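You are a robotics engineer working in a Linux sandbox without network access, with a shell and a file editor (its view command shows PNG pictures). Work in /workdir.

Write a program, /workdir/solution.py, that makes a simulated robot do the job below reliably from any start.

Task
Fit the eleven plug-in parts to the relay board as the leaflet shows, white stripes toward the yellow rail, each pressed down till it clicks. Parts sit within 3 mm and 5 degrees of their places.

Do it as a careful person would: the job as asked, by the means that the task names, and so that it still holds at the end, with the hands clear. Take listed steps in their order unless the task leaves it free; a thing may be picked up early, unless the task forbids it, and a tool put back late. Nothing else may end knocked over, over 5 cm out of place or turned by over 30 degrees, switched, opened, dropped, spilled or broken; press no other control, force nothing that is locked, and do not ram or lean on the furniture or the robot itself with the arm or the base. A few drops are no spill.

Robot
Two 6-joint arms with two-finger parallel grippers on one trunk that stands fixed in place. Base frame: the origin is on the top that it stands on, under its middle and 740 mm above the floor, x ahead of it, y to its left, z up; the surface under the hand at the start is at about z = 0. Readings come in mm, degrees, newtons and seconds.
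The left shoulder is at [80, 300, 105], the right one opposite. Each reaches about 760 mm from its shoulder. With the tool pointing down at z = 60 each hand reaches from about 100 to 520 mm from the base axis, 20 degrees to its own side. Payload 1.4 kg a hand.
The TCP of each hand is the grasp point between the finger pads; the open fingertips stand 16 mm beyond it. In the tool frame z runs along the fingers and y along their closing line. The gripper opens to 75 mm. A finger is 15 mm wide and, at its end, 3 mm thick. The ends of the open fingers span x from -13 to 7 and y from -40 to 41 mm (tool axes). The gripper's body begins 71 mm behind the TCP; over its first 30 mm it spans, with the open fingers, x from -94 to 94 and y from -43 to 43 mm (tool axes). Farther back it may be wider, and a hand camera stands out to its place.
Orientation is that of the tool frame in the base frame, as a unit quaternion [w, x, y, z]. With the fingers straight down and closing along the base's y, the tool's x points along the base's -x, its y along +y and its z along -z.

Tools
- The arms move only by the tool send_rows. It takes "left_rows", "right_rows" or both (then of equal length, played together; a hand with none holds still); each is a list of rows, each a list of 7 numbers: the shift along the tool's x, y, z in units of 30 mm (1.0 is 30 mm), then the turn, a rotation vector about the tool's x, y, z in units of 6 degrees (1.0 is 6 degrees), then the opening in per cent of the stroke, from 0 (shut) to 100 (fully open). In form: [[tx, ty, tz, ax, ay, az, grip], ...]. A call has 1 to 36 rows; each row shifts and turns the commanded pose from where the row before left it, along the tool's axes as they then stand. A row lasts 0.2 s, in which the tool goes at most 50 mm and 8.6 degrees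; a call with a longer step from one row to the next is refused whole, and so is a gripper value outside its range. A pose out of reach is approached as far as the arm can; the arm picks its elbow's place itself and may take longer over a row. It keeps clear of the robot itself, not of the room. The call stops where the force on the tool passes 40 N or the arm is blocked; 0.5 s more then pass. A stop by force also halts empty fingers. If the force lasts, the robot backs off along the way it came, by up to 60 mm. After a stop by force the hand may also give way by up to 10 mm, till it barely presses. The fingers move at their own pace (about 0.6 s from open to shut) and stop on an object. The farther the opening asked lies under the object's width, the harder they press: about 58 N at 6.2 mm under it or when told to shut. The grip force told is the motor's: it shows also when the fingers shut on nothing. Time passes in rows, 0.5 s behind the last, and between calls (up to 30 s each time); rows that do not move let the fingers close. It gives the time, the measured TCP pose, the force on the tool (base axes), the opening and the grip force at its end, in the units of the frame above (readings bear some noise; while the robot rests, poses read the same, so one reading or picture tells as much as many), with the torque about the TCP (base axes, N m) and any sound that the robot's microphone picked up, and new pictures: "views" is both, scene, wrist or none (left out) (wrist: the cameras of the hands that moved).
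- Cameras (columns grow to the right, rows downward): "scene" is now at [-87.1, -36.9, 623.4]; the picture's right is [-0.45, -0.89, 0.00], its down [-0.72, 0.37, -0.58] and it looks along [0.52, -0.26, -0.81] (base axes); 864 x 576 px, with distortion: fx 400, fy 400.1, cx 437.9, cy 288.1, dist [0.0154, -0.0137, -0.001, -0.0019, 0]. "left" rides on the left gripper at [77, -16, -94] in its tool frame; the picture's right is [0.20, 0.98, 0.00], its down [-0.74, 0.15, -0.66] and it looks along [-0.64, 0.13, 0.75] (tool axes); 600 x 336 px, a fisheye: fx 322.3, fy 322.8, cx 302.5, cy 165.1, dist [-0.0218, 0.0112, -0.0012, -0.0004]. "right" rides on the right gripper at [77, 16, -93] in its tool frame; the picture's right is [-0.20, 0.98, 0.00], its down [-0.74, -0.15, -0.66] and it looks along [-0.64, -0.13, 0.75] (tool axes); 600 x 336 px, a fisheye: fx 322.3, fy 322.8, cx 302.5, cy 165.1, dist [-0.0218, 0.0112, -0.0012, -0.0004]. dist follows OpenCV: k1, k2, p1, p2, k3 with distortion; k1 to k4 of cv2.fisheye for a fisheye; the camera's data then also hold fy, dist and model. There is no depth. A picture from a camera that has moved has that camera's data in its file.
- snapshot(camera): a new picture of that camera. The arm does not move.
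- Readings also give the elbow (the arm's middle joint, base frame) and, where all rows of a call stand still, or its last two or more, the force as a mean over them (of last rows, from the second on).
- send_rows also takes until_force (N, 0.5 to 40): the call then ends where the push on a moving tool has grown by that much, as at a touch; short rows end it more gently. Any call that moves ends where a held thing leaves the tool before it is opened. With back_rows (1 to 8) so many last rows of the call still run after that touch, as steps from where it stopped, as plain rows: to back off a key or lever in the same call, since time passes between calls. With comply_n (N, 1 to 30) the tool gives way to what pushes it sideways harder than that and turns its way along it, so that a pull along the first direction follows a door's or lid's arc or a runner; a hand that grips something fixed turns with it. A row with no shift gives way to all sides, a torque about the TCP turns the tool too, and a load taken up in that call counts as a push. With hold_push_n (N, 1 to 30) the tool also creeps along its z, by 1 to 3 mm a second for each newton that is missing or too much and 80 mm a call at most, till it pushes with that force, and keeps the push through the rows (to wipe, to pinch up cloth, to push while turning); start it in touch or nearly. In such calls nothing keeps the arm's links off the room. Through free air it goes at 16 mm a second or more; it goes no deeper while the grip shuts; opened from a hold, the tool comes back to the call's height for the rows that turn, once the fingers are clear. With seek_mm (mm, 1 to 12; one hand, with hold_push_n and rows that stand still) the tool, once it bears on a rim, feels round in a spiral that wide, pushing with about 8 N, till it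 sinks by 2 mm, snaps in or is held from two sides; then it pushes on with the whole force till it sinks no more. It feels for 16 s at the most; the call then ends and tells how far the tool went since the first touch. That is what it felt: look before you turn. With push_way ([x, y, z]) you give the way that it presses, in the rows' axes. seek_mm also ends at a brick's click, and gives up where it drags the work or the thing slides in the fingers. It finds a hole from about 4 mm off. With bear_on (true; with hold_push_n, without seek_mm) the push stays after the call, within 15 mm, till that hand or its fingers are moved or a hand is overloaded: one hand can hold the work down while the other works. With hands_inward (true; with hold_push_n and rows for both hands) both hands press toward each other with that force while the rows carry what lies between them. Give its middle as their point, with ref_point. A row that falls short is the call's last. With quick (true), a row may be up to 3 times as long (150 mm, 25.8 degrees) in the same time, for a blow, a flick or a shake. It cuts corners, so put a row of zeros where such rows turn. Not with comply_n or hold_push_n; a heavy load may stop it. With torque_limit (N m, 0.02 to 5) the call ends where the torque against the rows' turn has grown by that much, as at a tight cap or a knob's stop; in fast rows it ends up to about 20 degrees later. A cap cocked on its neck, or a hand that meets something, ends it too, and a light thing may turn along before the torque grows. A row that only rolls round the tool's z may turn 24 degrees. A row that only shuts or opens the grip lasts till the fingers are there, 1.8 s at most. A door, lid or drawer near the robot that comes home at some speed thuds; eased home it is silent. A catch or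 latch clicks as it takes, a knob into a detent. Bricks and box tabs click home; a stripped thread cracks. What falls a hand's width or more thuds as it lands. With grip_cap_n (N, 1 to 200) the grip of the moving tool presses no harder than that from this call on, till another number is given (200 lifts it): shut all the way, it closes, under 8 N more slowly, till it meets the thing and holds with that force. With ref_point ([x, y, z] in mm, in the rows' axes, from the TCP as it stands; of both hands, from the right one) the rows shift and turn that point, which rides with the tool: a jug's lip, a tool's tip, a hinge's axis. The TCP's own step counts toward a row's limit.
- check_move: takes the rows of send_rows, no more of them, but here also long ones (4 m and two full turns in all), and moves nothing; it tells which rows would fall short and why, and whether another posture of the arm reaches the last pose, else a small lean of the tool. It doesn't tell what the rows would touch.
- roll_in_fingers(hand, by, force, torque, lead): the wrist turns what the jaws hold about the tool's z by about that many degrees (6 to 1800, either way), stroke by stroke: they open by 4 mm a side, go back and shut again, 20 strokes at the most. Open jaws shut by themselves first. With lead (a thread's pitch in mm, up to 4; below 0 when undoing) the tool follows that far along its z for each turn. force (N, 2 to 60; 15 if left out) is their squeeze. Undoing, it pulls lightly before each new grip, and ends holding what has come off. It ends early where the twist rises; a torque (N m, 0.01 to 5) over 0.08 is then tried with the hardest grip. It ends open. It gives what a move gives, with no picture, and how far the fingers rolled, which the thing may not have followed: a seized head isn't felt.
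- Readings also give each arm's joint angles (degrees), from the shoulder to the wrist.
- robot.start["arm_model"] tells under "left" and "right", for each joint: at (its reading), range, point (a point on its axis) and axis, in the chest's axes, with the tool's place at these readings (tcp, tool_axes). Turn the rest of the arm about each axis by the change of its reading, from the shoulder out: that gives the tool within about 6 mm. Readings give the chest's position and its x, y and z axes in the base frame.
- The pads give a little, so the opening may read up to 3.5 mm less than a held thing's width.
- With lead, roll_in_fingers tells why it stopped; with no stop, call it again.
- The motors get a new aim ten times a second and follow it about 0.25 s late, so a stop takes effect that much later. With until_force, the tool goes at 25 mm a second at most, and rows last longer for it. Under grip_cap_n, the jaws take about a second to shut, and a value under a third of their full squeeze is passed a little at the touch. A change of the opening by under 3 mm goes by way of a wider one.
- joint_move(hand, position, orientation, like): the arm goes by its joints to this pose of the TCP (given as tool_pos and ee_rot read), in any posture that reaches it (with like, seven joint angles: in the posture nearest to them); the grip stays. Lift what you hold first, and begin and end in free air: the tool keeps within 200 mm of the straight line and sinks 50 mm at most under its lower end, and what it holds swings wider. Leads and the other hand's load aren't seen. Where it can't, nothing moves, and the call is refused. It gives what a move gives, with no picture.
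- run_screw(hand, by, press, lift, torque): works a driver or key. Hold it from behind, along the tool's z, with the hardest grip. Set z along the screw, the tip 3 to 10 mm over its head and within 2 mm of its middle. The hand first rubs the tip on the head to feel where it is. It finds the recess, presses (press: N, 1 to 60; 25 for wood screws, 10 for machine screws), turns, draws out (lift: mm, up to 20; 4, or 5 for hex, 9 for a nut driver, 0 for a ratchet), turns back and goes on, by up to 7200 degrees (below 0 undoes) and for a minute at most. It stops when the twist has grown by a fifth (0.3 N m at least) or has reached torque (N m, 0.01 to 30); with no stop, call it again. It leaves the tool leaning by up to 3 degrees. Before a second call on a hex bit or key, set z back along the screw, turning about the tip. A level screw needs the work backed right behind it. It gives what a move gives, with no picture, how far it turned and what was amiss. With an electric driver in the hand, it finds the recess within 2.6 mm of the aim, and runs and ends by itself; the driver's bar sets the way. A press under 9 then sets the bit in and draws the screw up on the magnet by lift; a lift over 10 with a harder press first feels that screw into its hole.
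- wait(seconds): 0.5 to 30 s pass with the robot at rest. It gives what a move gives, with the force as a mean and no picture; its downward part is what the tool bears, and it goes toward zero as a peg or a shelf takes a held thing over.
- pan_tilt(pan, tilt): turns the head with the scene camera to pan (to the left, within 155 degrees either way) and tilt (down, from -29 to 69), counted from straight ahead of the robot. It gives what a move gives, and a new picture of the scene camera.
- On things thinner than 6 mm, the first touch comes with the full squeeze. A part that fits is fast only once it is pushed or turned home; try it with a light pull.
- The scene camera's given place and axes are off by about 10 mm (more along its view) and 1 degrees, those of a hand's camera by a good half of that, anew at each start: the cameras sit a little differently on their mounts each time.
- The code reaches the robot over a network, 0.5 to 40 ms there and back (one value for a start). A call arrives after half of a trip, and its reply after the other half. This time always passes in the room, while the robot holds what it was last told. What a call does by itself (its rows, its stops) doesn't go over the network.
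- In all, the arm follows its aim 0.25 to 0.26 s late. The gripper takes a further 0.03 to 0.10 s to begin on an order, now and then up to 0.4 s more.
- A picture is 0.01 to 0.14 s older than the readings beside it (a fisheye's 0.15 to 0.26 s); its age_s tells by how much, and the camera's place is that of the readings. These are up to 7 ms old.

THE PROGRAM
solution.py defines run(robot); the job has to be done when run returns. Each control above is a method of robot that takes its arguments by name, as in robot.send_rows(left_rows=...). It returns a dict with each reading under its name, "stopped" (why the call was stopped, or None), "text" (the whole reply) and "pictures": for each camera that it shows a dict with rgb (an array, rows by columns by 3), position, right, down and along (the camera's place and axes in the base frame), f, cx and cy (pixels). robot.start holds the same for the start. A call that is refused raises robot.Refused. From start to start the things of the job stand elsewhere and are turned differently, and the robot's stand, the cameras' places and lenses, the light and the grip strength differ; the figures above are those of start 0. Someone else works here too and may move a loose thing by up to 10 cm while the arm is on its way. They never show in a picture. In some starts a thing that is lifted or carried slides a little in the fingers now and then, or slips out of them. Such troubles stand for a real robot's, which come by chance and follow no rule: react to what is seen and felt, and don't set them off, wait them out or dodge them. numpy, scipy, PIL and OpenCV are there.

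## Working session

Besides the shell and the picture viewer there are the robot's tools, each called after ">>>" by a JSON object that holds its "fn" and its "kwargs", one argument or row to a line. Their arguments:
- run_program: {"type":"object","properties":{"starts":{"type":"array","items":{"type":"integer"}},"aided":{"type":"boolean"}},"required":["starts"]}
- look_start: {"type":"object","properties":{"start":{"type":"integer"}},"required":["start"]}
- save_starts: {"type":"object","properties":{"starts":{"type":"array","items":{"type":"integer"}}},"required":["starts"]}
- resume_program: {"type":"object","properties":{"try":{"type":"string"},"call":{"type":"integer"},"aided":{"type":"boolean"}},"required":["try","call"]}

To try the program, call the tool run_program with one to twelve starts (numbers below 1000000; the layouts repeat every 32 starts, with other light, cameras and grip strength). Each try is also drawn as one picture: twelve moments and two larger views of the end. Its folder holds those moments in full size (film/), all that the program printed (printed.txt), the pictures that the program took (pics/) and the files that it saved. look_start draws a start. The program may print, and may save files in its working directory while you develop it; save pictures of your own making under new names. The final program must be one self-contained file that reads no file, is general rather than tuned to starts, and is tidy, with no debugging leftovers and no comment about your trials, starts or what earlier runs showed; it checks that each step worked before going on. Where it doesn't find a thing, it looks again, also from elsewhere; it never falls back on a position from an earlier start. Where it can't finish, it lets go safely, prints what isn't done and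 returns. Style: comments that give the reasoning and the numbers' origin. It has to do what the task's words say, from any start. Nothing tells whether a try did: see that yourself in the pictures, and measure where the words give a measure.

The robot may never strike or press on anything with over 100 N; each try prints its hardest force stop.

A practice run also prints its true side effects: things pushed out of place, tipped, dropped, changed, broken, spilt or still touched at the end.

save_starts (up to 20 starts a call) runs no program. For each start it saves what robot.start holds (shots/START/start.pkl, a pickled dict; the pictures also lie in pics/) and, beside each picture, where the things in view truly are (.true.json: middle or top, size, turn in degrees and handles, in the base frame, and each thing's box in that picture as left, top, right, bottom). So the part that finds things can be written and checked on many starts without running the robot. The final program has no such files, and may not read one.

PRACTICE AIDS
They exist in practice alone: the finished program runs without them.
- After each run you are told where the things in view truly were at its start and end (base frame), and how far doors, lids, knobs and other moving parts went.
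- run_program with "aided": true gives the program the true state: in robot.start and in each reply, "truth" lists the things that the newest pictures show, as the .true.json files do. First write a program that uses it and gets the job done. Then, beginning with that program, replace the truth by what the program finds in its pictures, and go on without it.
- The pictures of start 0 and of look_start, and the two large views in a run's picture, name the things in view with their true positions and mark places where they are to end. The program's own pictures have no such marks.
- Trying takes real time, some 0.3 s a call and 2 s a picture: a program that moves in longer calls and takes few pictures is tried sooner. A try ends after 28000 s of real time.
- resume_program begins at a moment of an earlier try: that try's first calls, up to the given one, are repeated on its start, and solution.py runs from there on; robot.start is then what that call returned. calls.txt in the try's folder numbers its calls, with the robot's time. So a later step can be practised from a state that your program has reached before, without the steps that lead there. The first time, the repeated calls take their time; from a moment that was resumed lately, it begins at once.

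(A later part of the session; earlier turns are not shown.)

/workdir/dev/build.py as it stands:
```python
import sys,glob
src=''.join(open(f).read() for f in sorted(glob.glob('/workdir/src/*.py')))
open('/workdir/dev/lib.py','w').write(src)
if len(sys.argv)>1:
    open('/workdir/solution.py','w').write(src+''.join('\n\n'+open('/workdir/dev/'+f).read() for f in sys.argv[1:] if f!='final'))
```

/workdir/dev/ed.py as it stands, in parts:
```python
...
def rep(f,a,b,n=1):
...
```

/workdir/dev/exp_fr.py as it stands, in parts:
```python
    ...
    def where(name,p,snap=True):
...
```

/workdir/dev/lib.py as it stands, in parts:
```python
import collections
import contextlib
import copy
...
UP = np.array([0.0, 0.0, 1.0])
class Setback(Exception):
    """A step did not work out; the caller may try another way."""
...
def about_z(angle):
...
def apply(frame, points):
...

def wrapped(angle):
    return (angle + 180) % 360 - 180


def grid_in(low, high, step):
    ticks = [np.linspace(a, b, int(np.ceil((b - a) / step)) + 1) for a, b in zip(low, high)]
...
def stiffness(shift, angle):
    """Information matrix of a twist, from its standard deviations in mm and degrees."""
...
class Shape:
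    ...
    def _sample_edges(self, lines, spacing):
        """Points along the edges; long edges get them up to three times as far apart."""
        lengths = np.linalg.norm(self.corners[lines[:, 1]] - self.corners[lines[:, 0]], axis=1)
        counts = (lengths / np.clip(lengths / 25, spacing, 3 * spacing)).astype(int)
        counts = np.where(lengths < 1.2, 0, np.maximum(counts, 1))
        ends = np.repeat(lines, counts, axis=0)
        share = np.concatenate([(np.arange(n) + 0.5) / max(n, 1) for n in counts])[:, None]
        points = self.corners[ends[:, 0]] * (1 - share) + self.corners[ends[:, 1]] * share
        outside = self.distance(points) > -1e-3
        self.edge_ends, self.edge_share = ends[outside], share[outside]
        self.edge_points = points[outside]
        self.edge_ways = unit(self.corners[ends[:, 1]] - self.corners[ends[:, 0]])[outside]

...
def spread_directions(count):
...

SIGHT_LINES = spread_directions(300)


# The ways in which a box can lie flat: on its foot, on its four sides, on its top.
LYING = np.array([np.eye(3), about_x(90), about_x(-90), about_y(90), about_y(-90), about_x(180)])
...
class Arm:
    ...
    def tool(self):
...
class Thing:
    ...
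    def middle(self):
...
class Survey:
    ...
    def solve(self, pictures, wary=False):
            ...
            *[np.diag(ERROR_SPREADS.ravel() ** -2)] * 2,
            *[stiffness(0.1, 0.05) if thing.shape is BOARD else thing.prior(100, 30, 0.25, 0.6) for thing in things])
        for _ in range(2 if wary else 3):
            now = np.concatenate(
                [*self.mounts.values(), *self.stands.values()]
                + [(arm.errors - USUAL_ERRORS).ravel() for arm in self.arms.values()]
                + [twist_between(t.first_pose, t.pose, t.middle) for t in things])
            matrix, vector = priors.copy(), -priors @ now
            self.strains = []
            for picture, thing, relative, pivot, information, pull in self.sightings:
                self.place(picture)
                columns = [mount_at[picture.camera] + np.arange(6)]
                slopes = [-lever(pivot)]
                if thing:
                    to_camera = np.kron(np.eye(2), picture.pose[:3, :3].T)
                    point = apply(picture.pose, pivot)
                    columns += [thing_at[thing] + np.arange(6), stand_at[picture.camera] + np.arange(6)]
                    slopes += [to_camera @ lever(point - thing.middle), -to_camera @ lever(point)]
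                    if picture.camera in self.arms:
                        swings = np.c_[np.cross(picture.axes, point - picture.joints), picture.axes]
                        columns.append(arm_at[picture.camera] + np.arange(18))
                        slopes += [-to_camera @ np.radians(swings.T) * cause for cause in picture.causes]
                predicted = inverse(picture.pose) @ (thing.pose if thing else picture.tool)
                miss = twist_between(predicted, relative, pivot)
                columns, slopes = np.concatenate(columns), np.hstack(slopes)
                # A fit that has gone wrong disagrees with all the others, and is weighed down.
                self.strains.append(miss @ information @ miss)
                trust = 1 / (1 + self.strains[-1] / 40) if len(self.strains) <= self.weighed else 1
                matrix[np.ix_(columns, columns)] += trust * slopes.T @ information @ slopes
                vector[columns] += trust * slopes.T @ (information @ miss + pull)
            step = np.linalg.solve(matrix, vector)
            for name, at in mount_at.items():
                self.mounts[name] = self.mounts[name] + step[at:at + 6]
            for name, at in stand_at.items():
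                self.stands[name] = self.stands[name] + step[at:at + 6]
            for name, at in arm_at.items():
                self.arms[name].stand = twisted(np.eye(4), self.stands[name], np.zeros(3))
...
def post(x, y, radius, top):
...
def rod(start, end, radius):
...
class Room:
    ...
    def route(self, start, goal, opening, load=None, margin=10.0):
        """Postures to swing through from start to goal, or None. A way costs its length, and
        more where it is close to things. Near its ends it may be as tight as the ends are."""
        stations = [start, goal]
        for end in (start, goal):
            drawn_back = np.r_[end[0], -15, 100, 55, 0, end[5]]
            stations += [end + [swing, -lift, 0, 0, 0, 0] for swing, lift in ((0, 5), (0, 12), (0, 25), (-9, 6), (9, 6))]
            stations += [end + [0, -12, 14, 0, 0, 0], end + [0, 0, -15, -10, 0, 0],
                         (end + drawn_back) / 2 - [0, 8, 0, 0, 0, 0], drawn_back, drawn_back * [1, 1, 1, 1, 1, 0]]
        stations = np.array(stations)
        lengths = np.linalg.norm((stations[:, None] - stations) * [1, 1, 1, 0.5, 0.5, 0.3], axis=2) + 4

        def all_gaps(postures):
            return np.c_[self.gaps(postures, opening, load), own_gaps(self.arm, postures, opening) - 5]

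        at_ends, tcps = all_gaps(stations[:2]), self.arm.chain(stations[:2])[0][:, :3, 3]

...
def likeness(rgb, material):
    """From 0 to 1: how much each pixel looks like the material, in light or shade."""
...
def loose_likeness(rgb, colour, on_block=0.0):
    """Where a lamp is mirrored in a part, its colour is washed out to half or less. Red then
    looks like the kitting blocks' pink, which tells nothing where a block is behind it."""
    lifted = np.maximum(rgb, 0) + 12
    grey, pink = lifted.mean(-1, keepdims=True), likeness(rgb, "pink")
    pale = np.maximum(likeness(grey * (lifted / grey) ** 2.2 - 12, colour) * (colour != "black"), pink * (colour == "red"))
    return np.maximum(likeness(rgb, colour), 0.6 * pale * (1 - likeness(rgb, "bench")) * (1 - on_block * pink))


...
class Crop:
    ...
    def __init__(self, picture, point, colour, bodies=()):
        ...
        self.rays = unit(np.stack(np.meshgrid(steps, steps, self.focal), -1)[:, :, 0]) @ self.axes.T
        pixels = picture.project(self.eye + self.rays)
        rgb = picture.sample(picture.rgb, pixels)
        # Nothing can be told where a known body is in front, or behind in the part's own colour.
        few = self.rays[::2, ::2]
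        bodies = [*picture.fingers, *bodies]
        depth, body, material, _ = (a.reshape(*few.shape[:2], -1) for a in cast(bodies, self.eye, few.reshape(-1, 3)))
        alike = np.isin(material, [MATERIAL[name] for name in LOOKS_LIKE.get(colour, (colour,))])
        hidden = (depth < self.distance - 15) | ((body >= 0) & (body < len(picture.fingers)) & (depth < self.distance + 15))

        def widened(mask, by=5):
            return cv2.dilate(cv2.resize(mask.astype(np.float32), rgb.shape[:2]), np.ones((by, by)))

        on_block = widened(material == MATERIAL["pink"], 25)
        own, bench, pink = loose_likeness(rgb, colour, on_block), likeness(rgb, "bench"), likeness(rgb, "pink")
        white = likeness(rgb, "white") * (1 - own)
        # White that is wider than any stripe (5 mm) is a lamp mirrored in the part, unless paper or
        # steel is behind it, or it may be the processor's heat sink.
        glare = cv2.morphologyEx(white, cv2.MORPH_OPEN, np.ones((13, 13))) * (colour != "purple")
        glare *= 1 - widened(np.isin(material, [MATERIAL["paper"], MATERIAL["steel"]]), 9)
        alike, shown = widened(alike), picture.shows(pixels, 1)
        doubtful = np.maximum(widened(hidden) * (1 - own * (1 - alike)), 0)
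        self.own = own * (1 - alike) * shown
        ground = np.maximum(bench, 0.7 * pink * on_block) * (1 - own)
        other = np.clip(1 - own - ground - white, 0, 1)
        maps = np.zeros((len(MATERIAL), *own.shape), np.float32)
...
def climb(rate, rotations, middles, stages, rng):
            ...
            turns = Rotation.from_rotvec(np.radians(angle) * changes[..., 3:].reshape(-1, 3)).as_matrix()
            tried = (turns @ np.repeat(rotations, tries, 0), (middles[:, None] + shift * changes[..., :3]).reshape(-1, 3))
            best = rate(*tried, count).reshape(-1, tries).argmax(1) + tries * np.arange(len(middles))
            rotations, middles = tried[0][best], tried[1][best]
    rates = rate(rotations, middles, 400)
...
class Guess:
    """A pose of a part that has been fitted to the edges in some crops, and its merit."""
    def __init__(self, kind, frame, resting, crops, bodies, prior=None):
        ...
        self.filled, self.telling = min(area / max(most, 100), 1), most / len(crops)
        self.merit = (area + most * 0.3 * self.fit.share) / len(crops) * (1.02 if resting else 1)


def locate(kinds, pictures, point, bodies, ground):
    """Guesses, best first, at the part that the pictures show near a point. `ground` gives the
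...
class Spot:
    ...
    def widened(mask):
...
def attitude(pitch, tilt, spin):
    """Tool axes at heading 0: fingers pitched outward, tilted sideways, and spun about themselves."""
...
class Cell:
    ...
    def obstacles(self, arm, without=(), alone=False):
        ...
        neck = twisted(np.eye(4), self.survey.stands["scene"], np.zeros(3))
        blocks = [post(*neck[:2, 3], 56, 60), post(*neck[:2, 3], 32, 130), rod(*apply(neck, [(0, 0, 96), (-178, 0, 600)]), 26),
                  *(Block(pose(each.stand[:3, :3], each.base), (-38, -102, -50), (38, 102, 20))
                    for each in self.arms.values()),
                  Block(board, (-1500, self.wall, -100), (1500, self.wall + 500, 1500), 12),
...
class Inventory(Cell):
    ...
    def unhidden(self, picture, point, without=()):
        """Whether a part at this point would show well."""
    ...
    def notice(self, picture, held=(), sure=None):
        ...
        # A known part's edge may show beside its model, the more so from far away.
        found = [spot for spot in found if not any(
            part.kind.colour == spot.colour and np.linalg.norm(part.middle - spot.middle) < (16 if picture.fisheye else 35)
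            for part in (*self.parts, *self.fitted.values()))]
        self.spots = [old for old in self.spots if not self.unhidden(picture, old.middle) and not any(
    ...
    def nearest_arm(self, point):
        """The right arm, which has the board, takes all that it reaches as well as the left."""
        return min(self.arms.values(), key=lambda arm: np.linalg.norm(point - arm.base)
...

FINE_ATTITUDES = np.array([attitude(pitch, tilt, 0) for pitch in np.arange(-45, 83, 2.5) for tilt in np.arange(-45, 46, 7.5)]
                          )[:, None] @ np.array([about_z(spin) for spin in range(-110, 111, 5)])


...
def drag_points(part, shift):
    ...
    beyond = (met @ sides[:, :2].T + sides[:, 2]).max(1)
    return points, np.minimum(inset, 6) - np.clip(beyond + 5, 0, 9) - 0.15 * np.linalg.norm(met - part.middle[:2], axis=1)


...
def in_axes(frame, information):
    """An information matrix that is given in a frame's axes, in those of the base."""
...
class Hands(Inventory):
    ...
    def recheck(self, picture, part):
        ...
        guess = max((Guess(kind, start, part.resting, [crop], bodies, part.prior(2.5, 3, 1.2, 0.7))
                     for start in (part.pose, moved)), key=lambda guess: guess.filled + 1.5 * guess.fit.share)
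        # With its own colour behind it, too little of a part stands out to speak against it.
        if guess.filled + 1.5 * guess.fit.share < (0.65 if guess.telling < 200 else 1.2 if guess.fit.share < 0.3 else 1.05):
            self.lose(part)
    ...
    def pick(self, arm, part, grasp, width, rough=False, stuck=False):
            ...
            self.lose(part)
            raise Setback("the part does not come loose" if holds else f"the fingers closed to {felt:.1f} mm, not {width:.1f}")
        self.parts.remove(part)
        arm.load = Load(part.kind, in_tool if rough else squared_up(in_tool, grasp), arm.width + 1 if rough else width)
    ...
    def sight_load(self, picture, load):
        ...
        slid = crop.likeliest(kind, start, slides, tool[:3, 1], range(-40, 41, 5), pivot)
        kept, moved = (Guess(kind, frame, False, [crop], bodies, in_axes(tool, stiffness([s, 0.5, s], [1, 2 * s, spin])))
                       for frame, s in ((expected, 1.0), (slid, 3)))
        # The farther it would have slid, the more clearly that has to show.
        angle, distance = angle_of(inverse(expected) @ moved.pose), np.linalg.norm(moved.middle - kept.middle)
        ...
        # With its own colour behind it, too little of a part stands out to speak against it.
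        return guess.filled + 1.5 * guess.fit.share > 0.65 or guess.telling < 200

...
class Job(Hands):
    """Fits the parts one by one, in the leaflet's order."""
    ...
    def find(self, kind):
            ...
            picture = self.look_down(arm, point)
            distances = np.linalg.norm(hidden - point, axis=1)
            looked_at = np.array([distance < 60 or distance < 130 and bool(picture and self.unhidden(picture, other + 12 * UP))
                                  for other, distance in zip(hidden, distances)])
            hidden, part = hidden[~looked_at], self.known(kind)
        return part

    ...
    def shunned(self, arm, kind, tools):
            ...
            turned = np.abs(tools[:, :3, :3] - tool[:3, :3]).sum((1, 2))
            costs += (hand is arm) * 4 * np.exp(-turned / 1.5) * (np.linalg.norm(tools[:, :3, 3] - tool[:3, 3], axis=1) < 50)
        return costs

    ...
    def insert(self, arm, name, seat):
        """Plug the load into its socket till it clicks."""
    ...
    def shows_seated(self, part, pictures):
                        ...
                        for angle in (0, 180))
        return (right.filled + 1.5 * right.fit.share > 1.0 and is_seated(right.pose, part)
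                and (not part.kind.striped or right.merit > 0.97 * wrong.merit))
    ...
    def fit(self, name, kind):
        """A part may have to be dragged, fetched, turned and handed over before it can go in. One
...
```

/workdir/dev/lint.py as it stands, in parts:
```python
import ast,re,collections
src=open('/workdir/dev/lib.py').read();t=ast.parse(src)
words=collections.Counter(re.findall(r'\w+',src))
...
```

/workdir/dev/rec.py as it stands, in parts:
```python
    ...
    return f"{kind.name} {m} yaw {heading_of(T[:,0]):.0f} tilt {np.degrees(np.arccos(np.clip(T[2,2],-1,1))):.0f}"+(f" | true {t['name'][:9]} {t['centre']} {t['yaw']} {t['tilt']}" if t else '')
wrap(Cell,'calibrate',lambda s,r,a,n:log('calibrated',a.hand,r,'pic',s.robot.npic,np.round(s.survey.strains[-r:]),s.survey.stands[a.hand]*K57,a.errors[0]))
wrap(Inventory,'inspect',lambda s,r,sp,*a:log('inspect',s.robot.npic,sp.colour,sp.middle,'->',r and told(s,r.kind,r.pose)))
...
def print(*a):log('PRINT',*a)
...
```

```bash
cd /workdir; export OMP_NUM_THREADS=1 OPENBLAS_NUM_THREADS=1; cp -r src tmp/src_before_tidy; cat > tmp/e1.py <<'E'
import sys;sys.path.insert(0,'/workdir/dev')
from ed import *
rep('10','''import collections
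''','''"""Fits the eleven plug-in parts to the relay board, in the leaflet's order.

The arms are soft and their readings are degrees off, so the cameras have the last word. Board,
parts and fingers are modelled as convex solids, and their poses are found by fitting these
models to the pictures. The same fits calibrate the cameras and the joints (Survey).

For each part the robot
  1. finds it: the head spots its colour, and a hand looks at it from two sides (Inventory);
  2. plans a grasp that also suits its socket; a part that lies badly is first dragged, fetched,
     or set down and taken anew, if need be by the other hand (Plan, Hands);
  3. aims it from one picture of both part and socket, lets the pins feel for their slots, and
     presses in steps till the click is heard (Job.insert);
  4. looks whether it is seated, with its stripe toward the yellow rail (Job.confirm).
A step that goes wrong raises Setback: the hands are freed, and the part is sought again.
"""
import collections
''')
rep('10','''def wrapped(angle):
    return (angle + 180) % 360 - 180


''','')
rep('10','''        self.edge_ends, self.edge_share = ends[outside], share[outside]
''','')
rep('46','''            stations += [end + [swing, -lift, 0, 0, 0, 0] for swing, lift in ((0, 5), (0, 12), (0, 25), (-9, 6), (9, 6))]
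''','''            stations += [end + [swing, -lift, 0, 0, 0, 0]
                         for swing, lift in ((0, 5), (0, 12), (0, 25), (-9, 6), (9, 6))]
''')
rep('50','''    pale = np.maximum(likeness(grey * (lifted / grey) ** 2.2 - 12, colour) * (colour != "black"), pink * (colour == "red"))
''','''    deepened = grey * (lifted / grey) ** 2.2 - 12
    pale = np.maximum(likeness(deepened, colour) * (colour != "black"), pink * (colour == "red"))
''')
rep('52','''        hidden = (depth < self.distance - 15) | ((body >= 0) & (body < len(picture.fingers)) & (depth < self.distance + 15))
''','''        on_finger = (body >= 0) & (body < len(picture.fingers))
        hidden = depth < self.distance + np.where(on_finger, 15, -15)
''')
rep('52','''            tried = (turns @ np.repeat(rotations, tries, 0), (middles[:, None] + shift * changes[..., :3]).reshape(-1, 3))
''','''            tried = (turns @ np.repeat(rotations, tries, 0),
                     (middles[:, None] + shift * changes[..., :3]).reshape(-1, 3))
''')
rep('60','''        blocks = [post(*neck[:2, 3], 56, 60), post(*neck[:2, 3], 32, 130), rod(*apply(neck, [(0, 0, 96), (-178, 0, 600)]), 26),
''','''        blocks = [post(*neck[:2, 3], 56, 60), post(*neck[:2, 3], 32, 130),
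                  rod(*apply(neck, [(0, 0, 96), (-178, 0, 600)]), 26),
''')
rep('64','''        found = [spot for spot in found if not any(
            part.kind.colour == spot.colour and np.linalg.norm(part.middle - spot.middle) < (16 if picture.fisheye else 35)
''','''        fringe = 16 if picture.fisheye else 35
        found = [spot for spot in found if not any(
            part.kind.colour == spot.colour and np.linalg.norm(part.middle - spot.middle) < fringe
''')
rep('64','''        """The right arm, which has the board, takes all that it reaches as well as the left."""''','''        """The arm that has the board takes all that it reaches nearly as well as the other."""''')
rep('72','''FINE_ATTITUDES = np.array([attitude(pitch, tilt, 0) for pitch in np.arange(-45, 83, 2.5) for tilt in np.arange(-45, 46, 7.5)]
                          )[:, None] @ np.array([about_z(spin) for spin in range(-110, 111, 5)])
''','''FINE_LEANS = np.array([attitude(pitch, tilt, 0)
                       for pitch in np.arange(-45, 83, 2.5) for tilt in np.arange(-45, 46, 7.5)])
FINE_ATTITUDES = FINE_LEANS[:, None] @ np.array([about_z(spin) for spin in range(-110, 111, 5)])
''')
rep('72','''    return points, np.minimum(inset, 6) - np.clip(beyond + 5, 0, 9) - 0.15 * np.linalg.norm(met - part.middle[:2], axis=1)
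''','''    off_middle = np.linalg.norm(met - part.middle[:2], axis=1)
    return points, np.minimum(inset, 6) - np.clip(beyond + 5, 0, 9) - 0.15 * off_middle
''')
rep('52','''        self.merit = (area + most * 0.3 * self.fit.share) / len(crops) * (1.02 if resting else 1)
''','''        self.merit = (area + most * 0.3 * self.fit.share) / len(crops) * (1.02 if resting else 1)
        # Colours and edges taken together: about 2 where the part is, and under 1 where it is not.
        self.agreement = self.filled + 1.5 * self.fit.share
''')
rep('78','key=lambda guess: guess.filled + 1.5 * guess.fit.share)','key=lambda guess: guess.agreement)')
rep('78','if guess.filled + 1.5 * guess.fit.share < (0.65','if guess.agreement < (0.65')
rep('78','return guess.filled + 1.5 * guess.fit.share > 0.65','return guess.agreement > 0.65')
rep('82','(right.filled + 1.5 * right.fit.share > 1.0','(right.agreement > 1.0')
rep('78','''            raise Setback("the part does not come loose" if holds else f"the fingers closed to {felt:.1f} mm, not {width:.1f}")
''','''            raise Setback(f"the {part.kind.name} does not come loose" if holds
                          else f"the fingers closed to {felt:.1f} mm, not {width:.1f}")
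''')
rep('78','''        kept, moved = (Guess(kind, frame, False, [crop], bodies, in_axes(tool, stiffness([s, 0.5, s], [1, 2 * s, spin])))
                       for frame, s in ((expected, 1.0), (slid, 3)))
''','''        priors = [in_axes(tool, stiffness([give, 0.5, give], [1, 2 * give, spin])) for give in (1.0, 3.0)]
        kept, moved = (Guess(kind, frame, False, [crop], bodies, prior)
                       for frame, prior in zip((expected, slid), priors))
''')
rep('82','''            distances = np.linalg.norm(hidden - point, axis=1)
            looked_at = np.array([distance < 60 or distance < 130 and bool(picture and self.unhidden(picture, other + 12 * UP))
                                  for other, distance in zip(hidden, distances)])
''','''            distances = np.linalg.norm(hidden - point, axis=1)
            looked_at = distances < 60
            for index in np.flatnonzero(distances < 130) if picture else ():
                looked_at[index] |= self.unhidden(picture, hidden[index] + 12 * UP)
''')
rep('82','''            costs += (hand is arm) * 4 * np.exp(-turned / 1.5) * (np.linalg.norm(tools[:, :3, 3] - tool[:3, 3], axis=1) < 50)
''','''            near = np.linalg.norm(tools[:, :3, 3] - tool[:3, 3], axis=1) < 50
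            costs += (hand is arm) * near * 4 * np.exp(-turned / 1.5)
''')
rep('44','''            self.strains = []
            for picture, thing, relative, pivot, information, pull in self.sightings:
''','''            for count, (picture, thing, relative, pivot, information, pull) in enumerate(self.sightings):
''')
rep('44','''                self.strains.append(miss @ information @ miss)
                trust = 1 / (1 + self.strains[-1] / 40) if len(self.strains) <= self.weighed else 1
''','''                trust = 1 / (1 + miss @ information @ miss / 40) if count < self.weighed else 1
''')
rep('22','''SIGHT_LINES = spread_directions(300)


# The ways''','''SIGHT_LINES = spread_directions(300)
# The ways''')
rep('64','''        doubtful = x''','''''',0) if False else None
rep('52','''        doubtful = np.maximum(widened(hidden) * (1 - own * (1 - alike)), 0)''','''        doubtful = np.maximum(widened(hidden) * (1 - own * (1 - alike)), 0)''')
E
python3 tmp/e1.py; sed -i 's/np.round(s.survey.strains\[-r:\]),//' dev/rec.py
python3 - <<'E'
import glob
# two blank lines between files, none doubled
for f in sorted(glob.glob('/workdir/src/*.py')):
    s=open(f).read()
    if not f.endswith('10_geometry.py'): s='\n\n'+s.lstrip('\n')
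    s=s.rstrip('\n')+'\n'
    open(f,'w').write(s)
E
echo "def wrapped(a):return (a+180)%360-180" >> dev/dv.py
python3 dev/build.py rec.py; python3 dev/lint.py; grep -n -B3 -A1 '^# ------' dev/lib.py | grep -c . ; python3 - <<'E'
import re
s=open('/workdir/dev/lib.py').read()
print([s[:m.start()].count('\n') for m in re.finditer(r'\n\n\n\n',s)])
print([l for l in s.split('\n') if l.startswith('# ---')])
E
rm -rf tmp/smoke; timeout 100 python3 dev/smoke.py 3 2>&1 | tail -5
```

```text
3246 lines
107
[]
['# ------------------------------------------------------------------------------ poses', '# ----------------------------------------------------------------------------- shapes', '# ------------------------------------------------------------------------ the hardware', '# --------------------------------------------------------------------------- pictures', '# ------------------------------------------------------------- fitting shapes to edges', '# ---------------------------------------------------------------------------- the arms', '# ------------------------------------------------------------------------ calibration', '# ------------------------------------------------------------------- keeping clear', '# ------------------------------------------------------------------ finding the fixtures', "# ------------------------------------------------------------------- a part's full pose", '# ------------------------------------------------------------------------ spotting parts', '# --------------------------------------------------------------------- the work place', '# ------------------------------------------------------------- keeping track of the parts', '# ---------------------------------------------------------------------- choosing a grasp', '# ----------------------------------------------------------------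 parts that lie awkwardly', "# ------------------------------------------------------------------- planning a part's way", '# ------------------------------------------------------------------------ handling parts', '# ------------------------------------------------------------------------------- the job']
 X 112 45 calibrate the right hand's camera cannot make out the board
PRINT setback at getting ready: the right hand's camera cannot make out the board
PRINT not fitted: BZ1 (buzzer), U1 (processor module), F1 (red fuse), F2 (yellow fuse), K1 (blue relay), K2 (orange relay), K3 (orange relay), K4 (blue relay), X1 (3-way terminal block), X2 (6-way terminal block), X3 (4-way terminal block)
== end cpu 45
```

```bash
cd /workdir; python3 - <<'E'
import glob,re
for f in sorted(glob.glob('/workdir/src/*.py')):
    s=open(f).read()
    s=re.sub(r'^# -{10,} (.*)$',lambda m:'# '+'-'*(97-len(m[1]))+' '+m[1],s,flags=re.M)
    open(f,'w').write(s)
E
python3 dev/build.py rec.py; cat dev/lg.sh
```

```text
#!/bin/bash
# brief log of a run: only what is out of the ordinary
for r in "$@"; do echo "#### $r"; grep -v "^  load.*True\|^  seated.*True\|^  recheck\|^  approach\|^look round\|^  set down\|^  File\|^    \|^$" /workdir/runs/$r/log.txt | awk '/^inspect/{ if ($0 ~ /None/) print; next} /^  picked/{ if ($0 ~ /rough/) print "  rough",$2,$3; else printf "%s","p"substr($3,1,1)" "; next} /^  push/{ if ($0 ~ /False/) print substr($0,1,110); next} /^== /{printf "\n%s c%s t%s ",$2,$4,$8; next} /^calib/{print substr($0,1,60);next} /^  dragged/{print substr($0,1,44);next} {print substr($0,1,170)}' | grep -v "^$"; done
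```

>>> {"fn": "run_program", "kwargs": {
  "starts": [115,96,102,100]
}}

```text
start 115: the program ran to its end; ended at 1464 s after 762 calls; force stops 0; side effects: none; picture: runs/043_start115/film.png
truly, at the start (base frame, mm): blue relay middle [275.0, -176.0, 14.0], turned 147.0 degrees; orange relay middle [397.0, -306.0, 19.0], turned 39.0 degrees; orange relay middle [281.0, 193.0, 19.0], turned 89.0 degrees; blue relay middle [764.0, -434.0, 19.0], turned 116.0 degrees; red fuse middle [160.0, -126.0, 5.0], turned 124.0 degrees; yellow fuse middle [592.0, -606.0, 5.0], turned -105.0 degrees; processor module middle [405.0, -439.0, 13.0], turned -78.0 degrees; plug-in buzzer middle [368.0, -260.0, 16.0], turned 16.0 degrees; three-way terminal block middle [679.0, -587.0, 13.0], turned -26.0 degrees; six-way terminal block middle [517.0, -357.0, 8.0], turned 33.0 degrees; four-way terminal block middle [227.0, -179.0, 13.0], turned -59.0 degrees; kitting block middle [633.0, -385.0, 6.0], turned -45.0 degrees; leaflet middle [615.0, -31.0, 133.0], turned -55.0 degrees; kitting block middle [251.0, -4.0, 6.0], turned -45.0 degrees
truly, at the end (base frame, mm): blue relay middle [422.0, -96.0, 45.0], turned -45.0 degrees; orange relay middle [458.0, -130.0, 45.0], turned -45.0 degrees; orange relay middle [493.0, -166.0, 45.0], turned -45.0 degrees; blue relay middle [528.0, -202.0, 45.0], turned -45.0 degrees; red fuse middle [385.0, -132.0, 40.0], turned 135.0 degrees; yellow fuse middle [425.0, -172.0, 40.0], turned 135.0 degrees; processor module middle [470.0, -217.0, 39.0], turned -44.0 degrees; plug-in buzzer middle [510.0, -265.0, 41.0], turned -45.0 degrees; three-way terminal block middle [349.0, -168.0, 39.0], turned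 -45.0 degrees; six-way terminal block middle [392.0, -211.0, 39.0], turned -45.0 degrees; four-way terminal block middle [437.0, -256.0, 39.0], turned -45.0 degrees

start 96: the program ran to its end; ended at 1956 s after 969 calls; force stops 0; side effects: none; picture: runs/043_start96/film.png
truly, at the start (base frame, mm): blue relay middle [231.0, -101.0, 19.0], turned 160.0 degrees; orange relay middle [473.0, -132.0, 19.0], turned -178.0 degrees; orange relay middle [359.0, 140.0, 19.0], turned -80.0 degrees; blue relay middle [538.0, -545.0, 19.0], turned -112.0 degrees; red fuse middle [211.0, -27.0, 5.0], turned -118.0 degrees; yellow fuse middle [386.0, -443.0, 9.0], turned 86.0 degrees; processor module middle [465.0, -698.0, 13.0], turned -38.0 degrees; plug-in buzzer middle [463.0, -197.0, 16.0], turned 47.0 degrees; three-way terminal block middle [344.0, -440.0, 17.0], turned -149.0 degrees; six-way terminal block middle [329.0, -723.0, 13.0], turned -167.0 degrees; four-way terminal block middle [130.0, 91.0, 13.0], turned -64.0 degrees; kitting block middle [325.0, -570.0, 6.0], turned -90.0 degrees; kitting block middle [325.0, -30.0, 6.0], turned -90.0 degrees
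truly, at the end (base frame, mm): blue relay middle [381.0, -216.0, 45.0], turned -90.0 degrees; orange relay middle [381.0, -266.0, 45.0], turned -90.0 degrees; orange relay middle [381.0, -316.0, 45.0], turned -90.0 degrees; blue relay middle [381.0, -366.0, 45.0], turned -90.0 degrees; red fuse middle [329.0, -216.0, 40.0], turned 90.0 degrees; yellow fuse middle [329.0, -272.0, 40.0], turned 90.0 degrees; processor module middle [329.0, -336.0, 39.0], turned -89.0 degrees; plug-in buzzer middle [323.0, -398.0, 41.0], turned -90.0 degrees; three-way terminal block middle [278.0, -216.0, 39.0], turned -90.0 degrees; six-way terminal block middle [278.0, -276.0, 39.0], turned -90.0 degrees; kitting block middle [325.0, -570.0, 6.0], turned -90.0 degrees

start 102: the program ran to its end; ended at 1134 s after 654 calls; force stops 0; side effects: none; picture: runs/043_start102/film.png
truly, at the start (base frame, mm): blue relay middle [121.0, -56.0, 19.0], turned 19.0 degrees; orange relay middle [270.0, 166.0, 19.0], turned -163.0 degrees; orange relay middle [242.0, -151.0, 19.0], turned -3.0 degrees; blue relay middle [464.0, -384.0, 11.0], turned -137.0 degrees; red fuse middle [264.0, -15.0, 8.0], turned 166.0 degrees; yellow fuse middle [509.0, -184.0, 9.0], turned -29.0 degrees; processor module middle [447.0, -449.0, 13.0], turned 31.0 degrees; plug-in buzzer middle [351.0, 114.0, 14.0], turned -17.0 degrees; three-way terminal block middle [463.0, -232.0, 17.0], turned 105.0 degrees; six-way terminal block middle [379.0, -300.0, 13.0], turned -21.0 degrees; four-way terminal block middle [349.0, 242.0, 13.0], turned 102.0 degrees; kitting block middle [562.0, -315.0, 6.0], turned -45.0 degrees; leaflet middle [609.0, -41.0, 133.0], turned -50.0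 degrees; kitting block middle [173.0, 69.0, 6.0], turned -44.0 degrees
truly, at the end (base frame, mm): blue relay middle [458.0, -131.0, 45.0], turned -45.0 degrees; orange relay middle [422.0, -96.0, 45.0], turned -45.0 degrees; orange relay middle [387.0, -60.0, 45.0], turned -45.0 degrees; blue relay middle [351.0, -25.0, 45.0], turned -45.0 degrees; red fuse middle [315.0, -62.0, 40.0], turned 135.0 degrees; yellow fuse middle [354.0, -101.0, 40.0], turned 135.0 degrees; processor module middle [399.0, -146.0, 40.0], turned -45.0 degrees; plug-in buzzer middle [439.0, -194.0, 41.0], turned -46.0 degrees; three-way terminal block middle [279.0, -98.0, 39.0], turned -45.0 degrees; six-way terminal block middle [321.0, -140.0, 39.0], turned -45.0 degrees; four-way terminal block middle [366.0, -185.0, 39.0], turned -45.0 degrees

start 100: the program ran to its end; ended at 979 s after 571 calls; force stops 0; side effects: none; picture: runs/043_start100/film.png
truly, at the start (base frame, mm): blue relay middle [19.0, -130.0, 19.0], turned -123.0 degrees; orange relay middle [191.0, -236.0, 19.0], turned -60.0 degrees; orange relay middle [7.0, 87.0, 19.0], turned 70.0 degrees; blue relay middle [291.0, -256.0, 19.0], turned -81.0 degrees; red fuse middle [292.0, 24.0, 5.0], turned 90.0 degrees; yellow fuse middle [430.0, -465.0, 5.0], turned -35.0 degrees; processor module middle [565.0, -248.0, 13.0], turned 119.0 degrees; plug-in buzzer middle [171.0, -128.0, 11.0], turned 92.0 degrees; three-way terminal block middle [682.0, -513.0, 13.0], turned -107.0 degrees; six-way terminal block middle [636.0, -257.0, 13.0], turned 122.0 degrees; four-way terminal block middle [334.0, 148.0, 13.0], turned 35.0 degrees; kitting block middle [562.0, -385.0, 6.0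], turned -45.0 degrees; kitting block middle [180.0, -4.0, 6.0], turned -45.0 degrees; leaflet middle [642.0, -68.0, 133.0], turned -43.0 degrees
truly, at the end (base frame, mm): blue relay middle [458.0, -201.0, 46.0], turned -45.0 degrees; orange relay middle [387.0, -131.0, 45.0], turned -45.0 degrees; orange relay middle [422.0, -166.0, 45.0], turned -45.0 degrees; blue relay middle [351.0, -95.0, 45.0], turned -45.0 degrees; red fuse middle [315.0, -132.0, 40.0], turned -45.0 degrees; yellow fuse middle [354.0, -172.0, 40.0], turned 135.0 degrees; processor module middle [399.0, -217.0, 39.0], turned -45.0 degrees; plug-in buzzer middle [439.0, -265.0, 41.0], turned -45.0 degrees; three-way terminal block middle [279.0, -168.0, 39.0], turned -45.0 degrees; six-way terminal block middle [321.0, -211.0, 39.0], turned -45.0 degrees; four-way terminal block middle [366.0, -256.0, 39.0], turned -45.0 degrees
```

```bash
cd /workdir; dev/lg.sh 043_start115 043_start96 043_start102 043_start100
```

```text
#### 043_start115
calibrated right 7 pic 13 [ 6.6 -5.8 -2.  -0.1 -0.2 -0.5] [ 
BZ1 c37 t96 pr 
U1 c82 t167 pr 
F1 c118 t218 calibrated left 5 pic 41 [15.  -5.6 -3.6  0.1 -0.9 -1.7] [1.
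  rough 148 left
  aside 154 {'topple': False} [168.2 -85.7   2.2]
  rough 168 right
  aside 174 {'topple': True} [ 290.4 -373.6    4.6]
pr PRINT setback at F1: the red fuse cannot be seated as it now sits
  aside 199 {} [ 293.1 -373.2   13.5]
pr 
F2 c236 t528 inspect 63 yellow [ 594.6 -610.9   12. ] -> None
pr pr 
K1 c323 t675 pr pr 
K2 c399 t799 pr 
K3 c431 t846 pr 
K4 c479 t929   rough 498 right
  aside 505 {'topple': False} [ 130.3 -102.6   24. ]
pr pr 
X1 c573 t1116 pr 
X2 c618 t1196   rough 628 right
  aside 634 {'topple': False} [ 134.3 -104.2    6.4]
pr pr pr 
X3 c724 t1411 pr PRINT all eleven parts are fitted
end c402 t 
#### 043_start96
calibrated right 7 pic 13 [18.4 -2.9  0.2  0.1 -0.4 -0.9] [ 
BZ1 c32 t78 pr 
U1 c70 t135 pr 
F1 c106 t189 pr 
F2 c150 t257   rough 169 right
  aside 175 {'topple': False} [ 146.3 -120.5    2.4]
pr pr 
K1 c233 t426 pr 
K2 c280 t512 pr 
K3 c316 t573 calibrated left 5 pic 78 [23.5 -2.3 -5.4 -0.  -0.9 -1.6] [1.
pr 
K4 c378 t692 pr 
X1 c431 t764 pr 
X2 c460 t798 pr 
X3 c497 t856 PRINT no 4-way terminal block is to be found
X3 c614 t1126 PRINT no 4-way terminal block is to be found
X3 c738 t1403 PRINT no 4-way terminal block is to be found
X3 c850 t1667 PRINT no 4-way terminal block is to be found
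PRINT not fitted: X3 (4-way terminal block)
end c325 t 
#### 043_start102
calibrated right 7 pic 13 [-3.3  1.6 -4.2 -0.2 -0.5 -0.1] [-
BZ1 c32 t85 calibrated left 5 pic 21 [-5.1  5.8 -4.3 -0.1 -1.   0.4] [ 0
pr pr pr 
U1 c142 t281 pr 
F1 c190 t354 pr pr 
F2 c250 t445   rough 264 right
  aside 270 {'topple': False} [ 137.2 -142.3    4. ]
pr pr 
K1 c325 t606 pr 
K2 c359 t657 pr 
K3 c395 t711 pr 
K4 c438 t786 pr 
X1 c486 t862 pr pr 
X2 c561 t995 pr 
X3 c593 t1032 pr pr PRINT all eleven parts are fitted
end c267 t 
#### 043_start100
calibrated right 7 pic 13 [13.6  9.2 -6.4 -0.2 -0.6  0.5] [-
BZ1 c34 t82 pr  X 59 24 set_down the part cannot be set down as it now sits 0.68/0.56/284
PRINT setback at BZ1: the part cannot be set down as it now sits
  aside 67 {} [ 235.4 -534.    13.7]
pr 
U1 c102 t203 pr 
F1 c146 t283 pr calibrated left 5 pic 52 [13.4 10.2 -8.6 -0.  -0.9  0.5] [-0
pl 
F2 c223 t419 pr 
K1 c258 t482 pr 
K2 c296 t542  X 305 74 recheck the orange relay is not where it was -0.97/0.00/-966
 X 305 74 pick the orange relay is not where it was -0.97/0.00/-966
PRINT setback at K2: the orange relay is not where it was
pr 
K3 c343 t616 pr 
K4 c386 t692 pr 
X1 c426 t756 pr 
X2 c473 t836 pr pr 
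X3 c525 t910 pr    ! 552 {'heard': 'pop'}
  pressed on 562 4-way terminal block True snappopsnap
PRINT all eleven parts are fitted
end c167 t 
```

View /workdir/runs/043_start96/film.png

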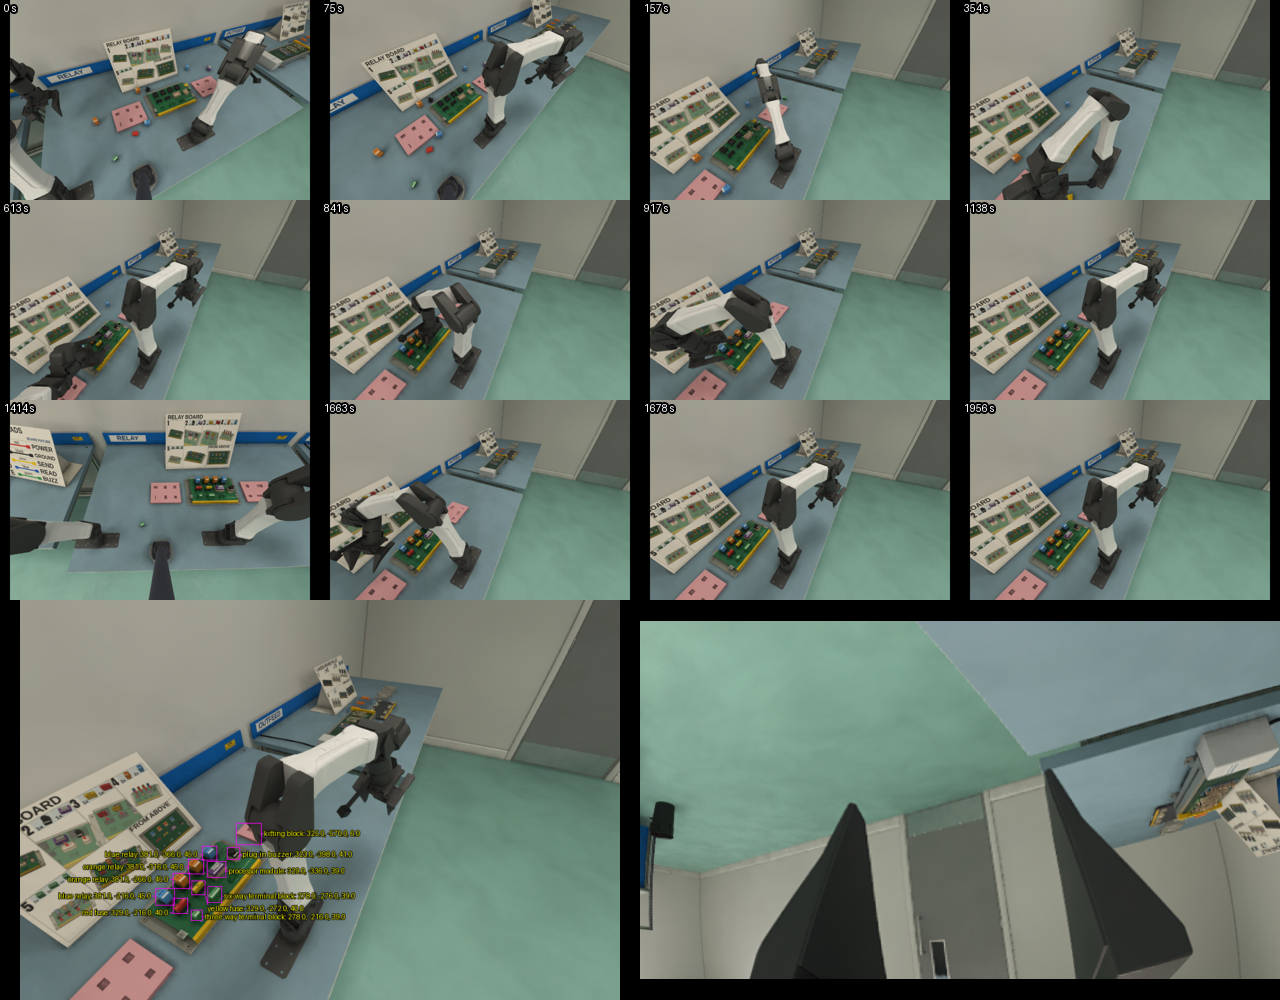

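```bash
cd /workdir; ls; ls runs | tail -8; ls runs/043_start96 | head; wc -l src/*; cat src/54_spot.py
```

```text
dev
pics
runs
shots
solution.py
src
start0
tmp
039_start54
040_start54
041_start54
042_start54
043_start100
043_start102
043_start115
043_start96
calls.pkl
calls.txt
film
film.png
log.txt
notes.pkl
p
pics
printed.txt
solution.py
   227 src/10_geometry.py
    72 src/20_models.py
   128 src/22_parts.py
   238 src/30_picture.py
   284 src/40_arm.py
   137 src/44_survey.py
   202 src/46_room.py
   136 src/50_find.py
   209 src/52_locate.py
    60 src/54_spot.py
   288 src/60_cell.py
   194 src/64_inventory.py
   130 src/70_grasp.py
   141 src/72_rough.py
    71 src/74_plan.py
   308 src/78_hands.py
   420 src/82_job.py
  3245 total


# ----------------------------------------------------------------------------------- spotting parts

PART_COLOURS = ("black", "purple", "red", "yellow", "blue", "orange", "green")


class Spot:
    """A patch of a part's colour that has not yet been looked at closely."""

    def __init__(self, colour, point, area):
        self.colour, self.middle, self.area = colour, point, area

    def block(self):
        return Block(pose(position=self.middle * [1, 1, 0]), (0, 0, -50), (0, 0, 20), 26)


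def in_good_view(picture, point, margin):
    """Whether a point is seen steeply and closely enough to tell what lies there."""
    offset = point - picture.eye
    return (picture.shows(picture.project(point), margin) and unit(offset)[2] < -0.45
            and offset @ picture.pose[:3, 2] > 0 and np.linalg.norm(offset) < (380 if picture.fisheye else 1400))


def coloured_patches(picture, bodies, ground):
    """Spots that have a part's size and colour and that none of the known bodies explains."""
    columns, rows = np.meshgrid(*(np.arange(1, size, 3) for size in picture.size))
    rays = picture.rays(np.dstack([columns, rows])).reshape(-1, 3)
    _, body, material, _ = (a.reshape(*rows.shape, -1) for a in cast([*bodies, *picture.fingers], picture.eye, rays))
    smooth = cv2.GaussianBlur(picture.rgb, (0, 0), 0.7)
    brush = np.ones((5, 5) if picture.fisheye else (3, 3))

    def widened(mask):
        mask = cv2.dilate(mask.astype(np.uint8), brush)
        return cv2.resize(mask, tuple(picture.size), interpolation=cv2.INTER_NEAREST) > 0

    calm = np.maximum(np.maximum(likeness(smooth, "bench"), likeness(smooth, "pink")), widened(body >= 0))
    spots = []
    for colour in PART_COLOURS:
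        # The leaflet shows parts of every colour, and the glare on an orange part is yellow.
        alike = [MATERIAL[name] for name in ("paper", "finger", "orange", *LOOKS_LIKE.get(colour, (colour,)))]
        mask = ((likeness(smooth, colour) > 0.5) & ~widened(np.isin(material, alike))).astype(np.uint8)
        mask = cv2.morphologyEx(cv2.morphologyEx(mask, cv2.MORPH_CLOSE, brush), cv2.MORPH_OPEN, brush)
        _, labels, stats, middles = cv2.connectedComponentsWithStats(mask)
        depths = cv2.distanceTransform(mask, cv2.DIST_L2, 3)
        for label in np.flatnonzero(stats[1:, 4] > 20) + 1:
            point = picture.on_level(middles[label], 12 + ground(picture.on_level(middles[label], 12)))
            scale = np.linalg.norm(point - picture.eye) / picture.focal[0]
            area, patch = stats[label, 4] * scale ** 2, labels == label
            if not (in_good_view(picture, point, 12) and 80 < area < 2600 and stats[label, 2:4].max() * scale < 90):
                continue
            thickness = depths[patch].max() * scale
            around = calm[cv2.dilate(patch.astype(np.uint8), np.ones((11, 11))) > mask].mean()
            # Shadows and the robot are dark too, but thinner or lighter (over 50) than the
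            # buzzer, or they run out of the picture.
            inside = picture.shows(np.array([stats[label, :2], stats[label, :2] + stats[label, 2:4]]), 2).all()
            if (thickness > 7.5 and around > 0.55 and np.median(smooth[patch, 1]) < 50 and inside
                    if colour == "black" else thickness > 3.5 and around > 0.2):
                spots.append(Spot(colour, point, area))
    return spots
```

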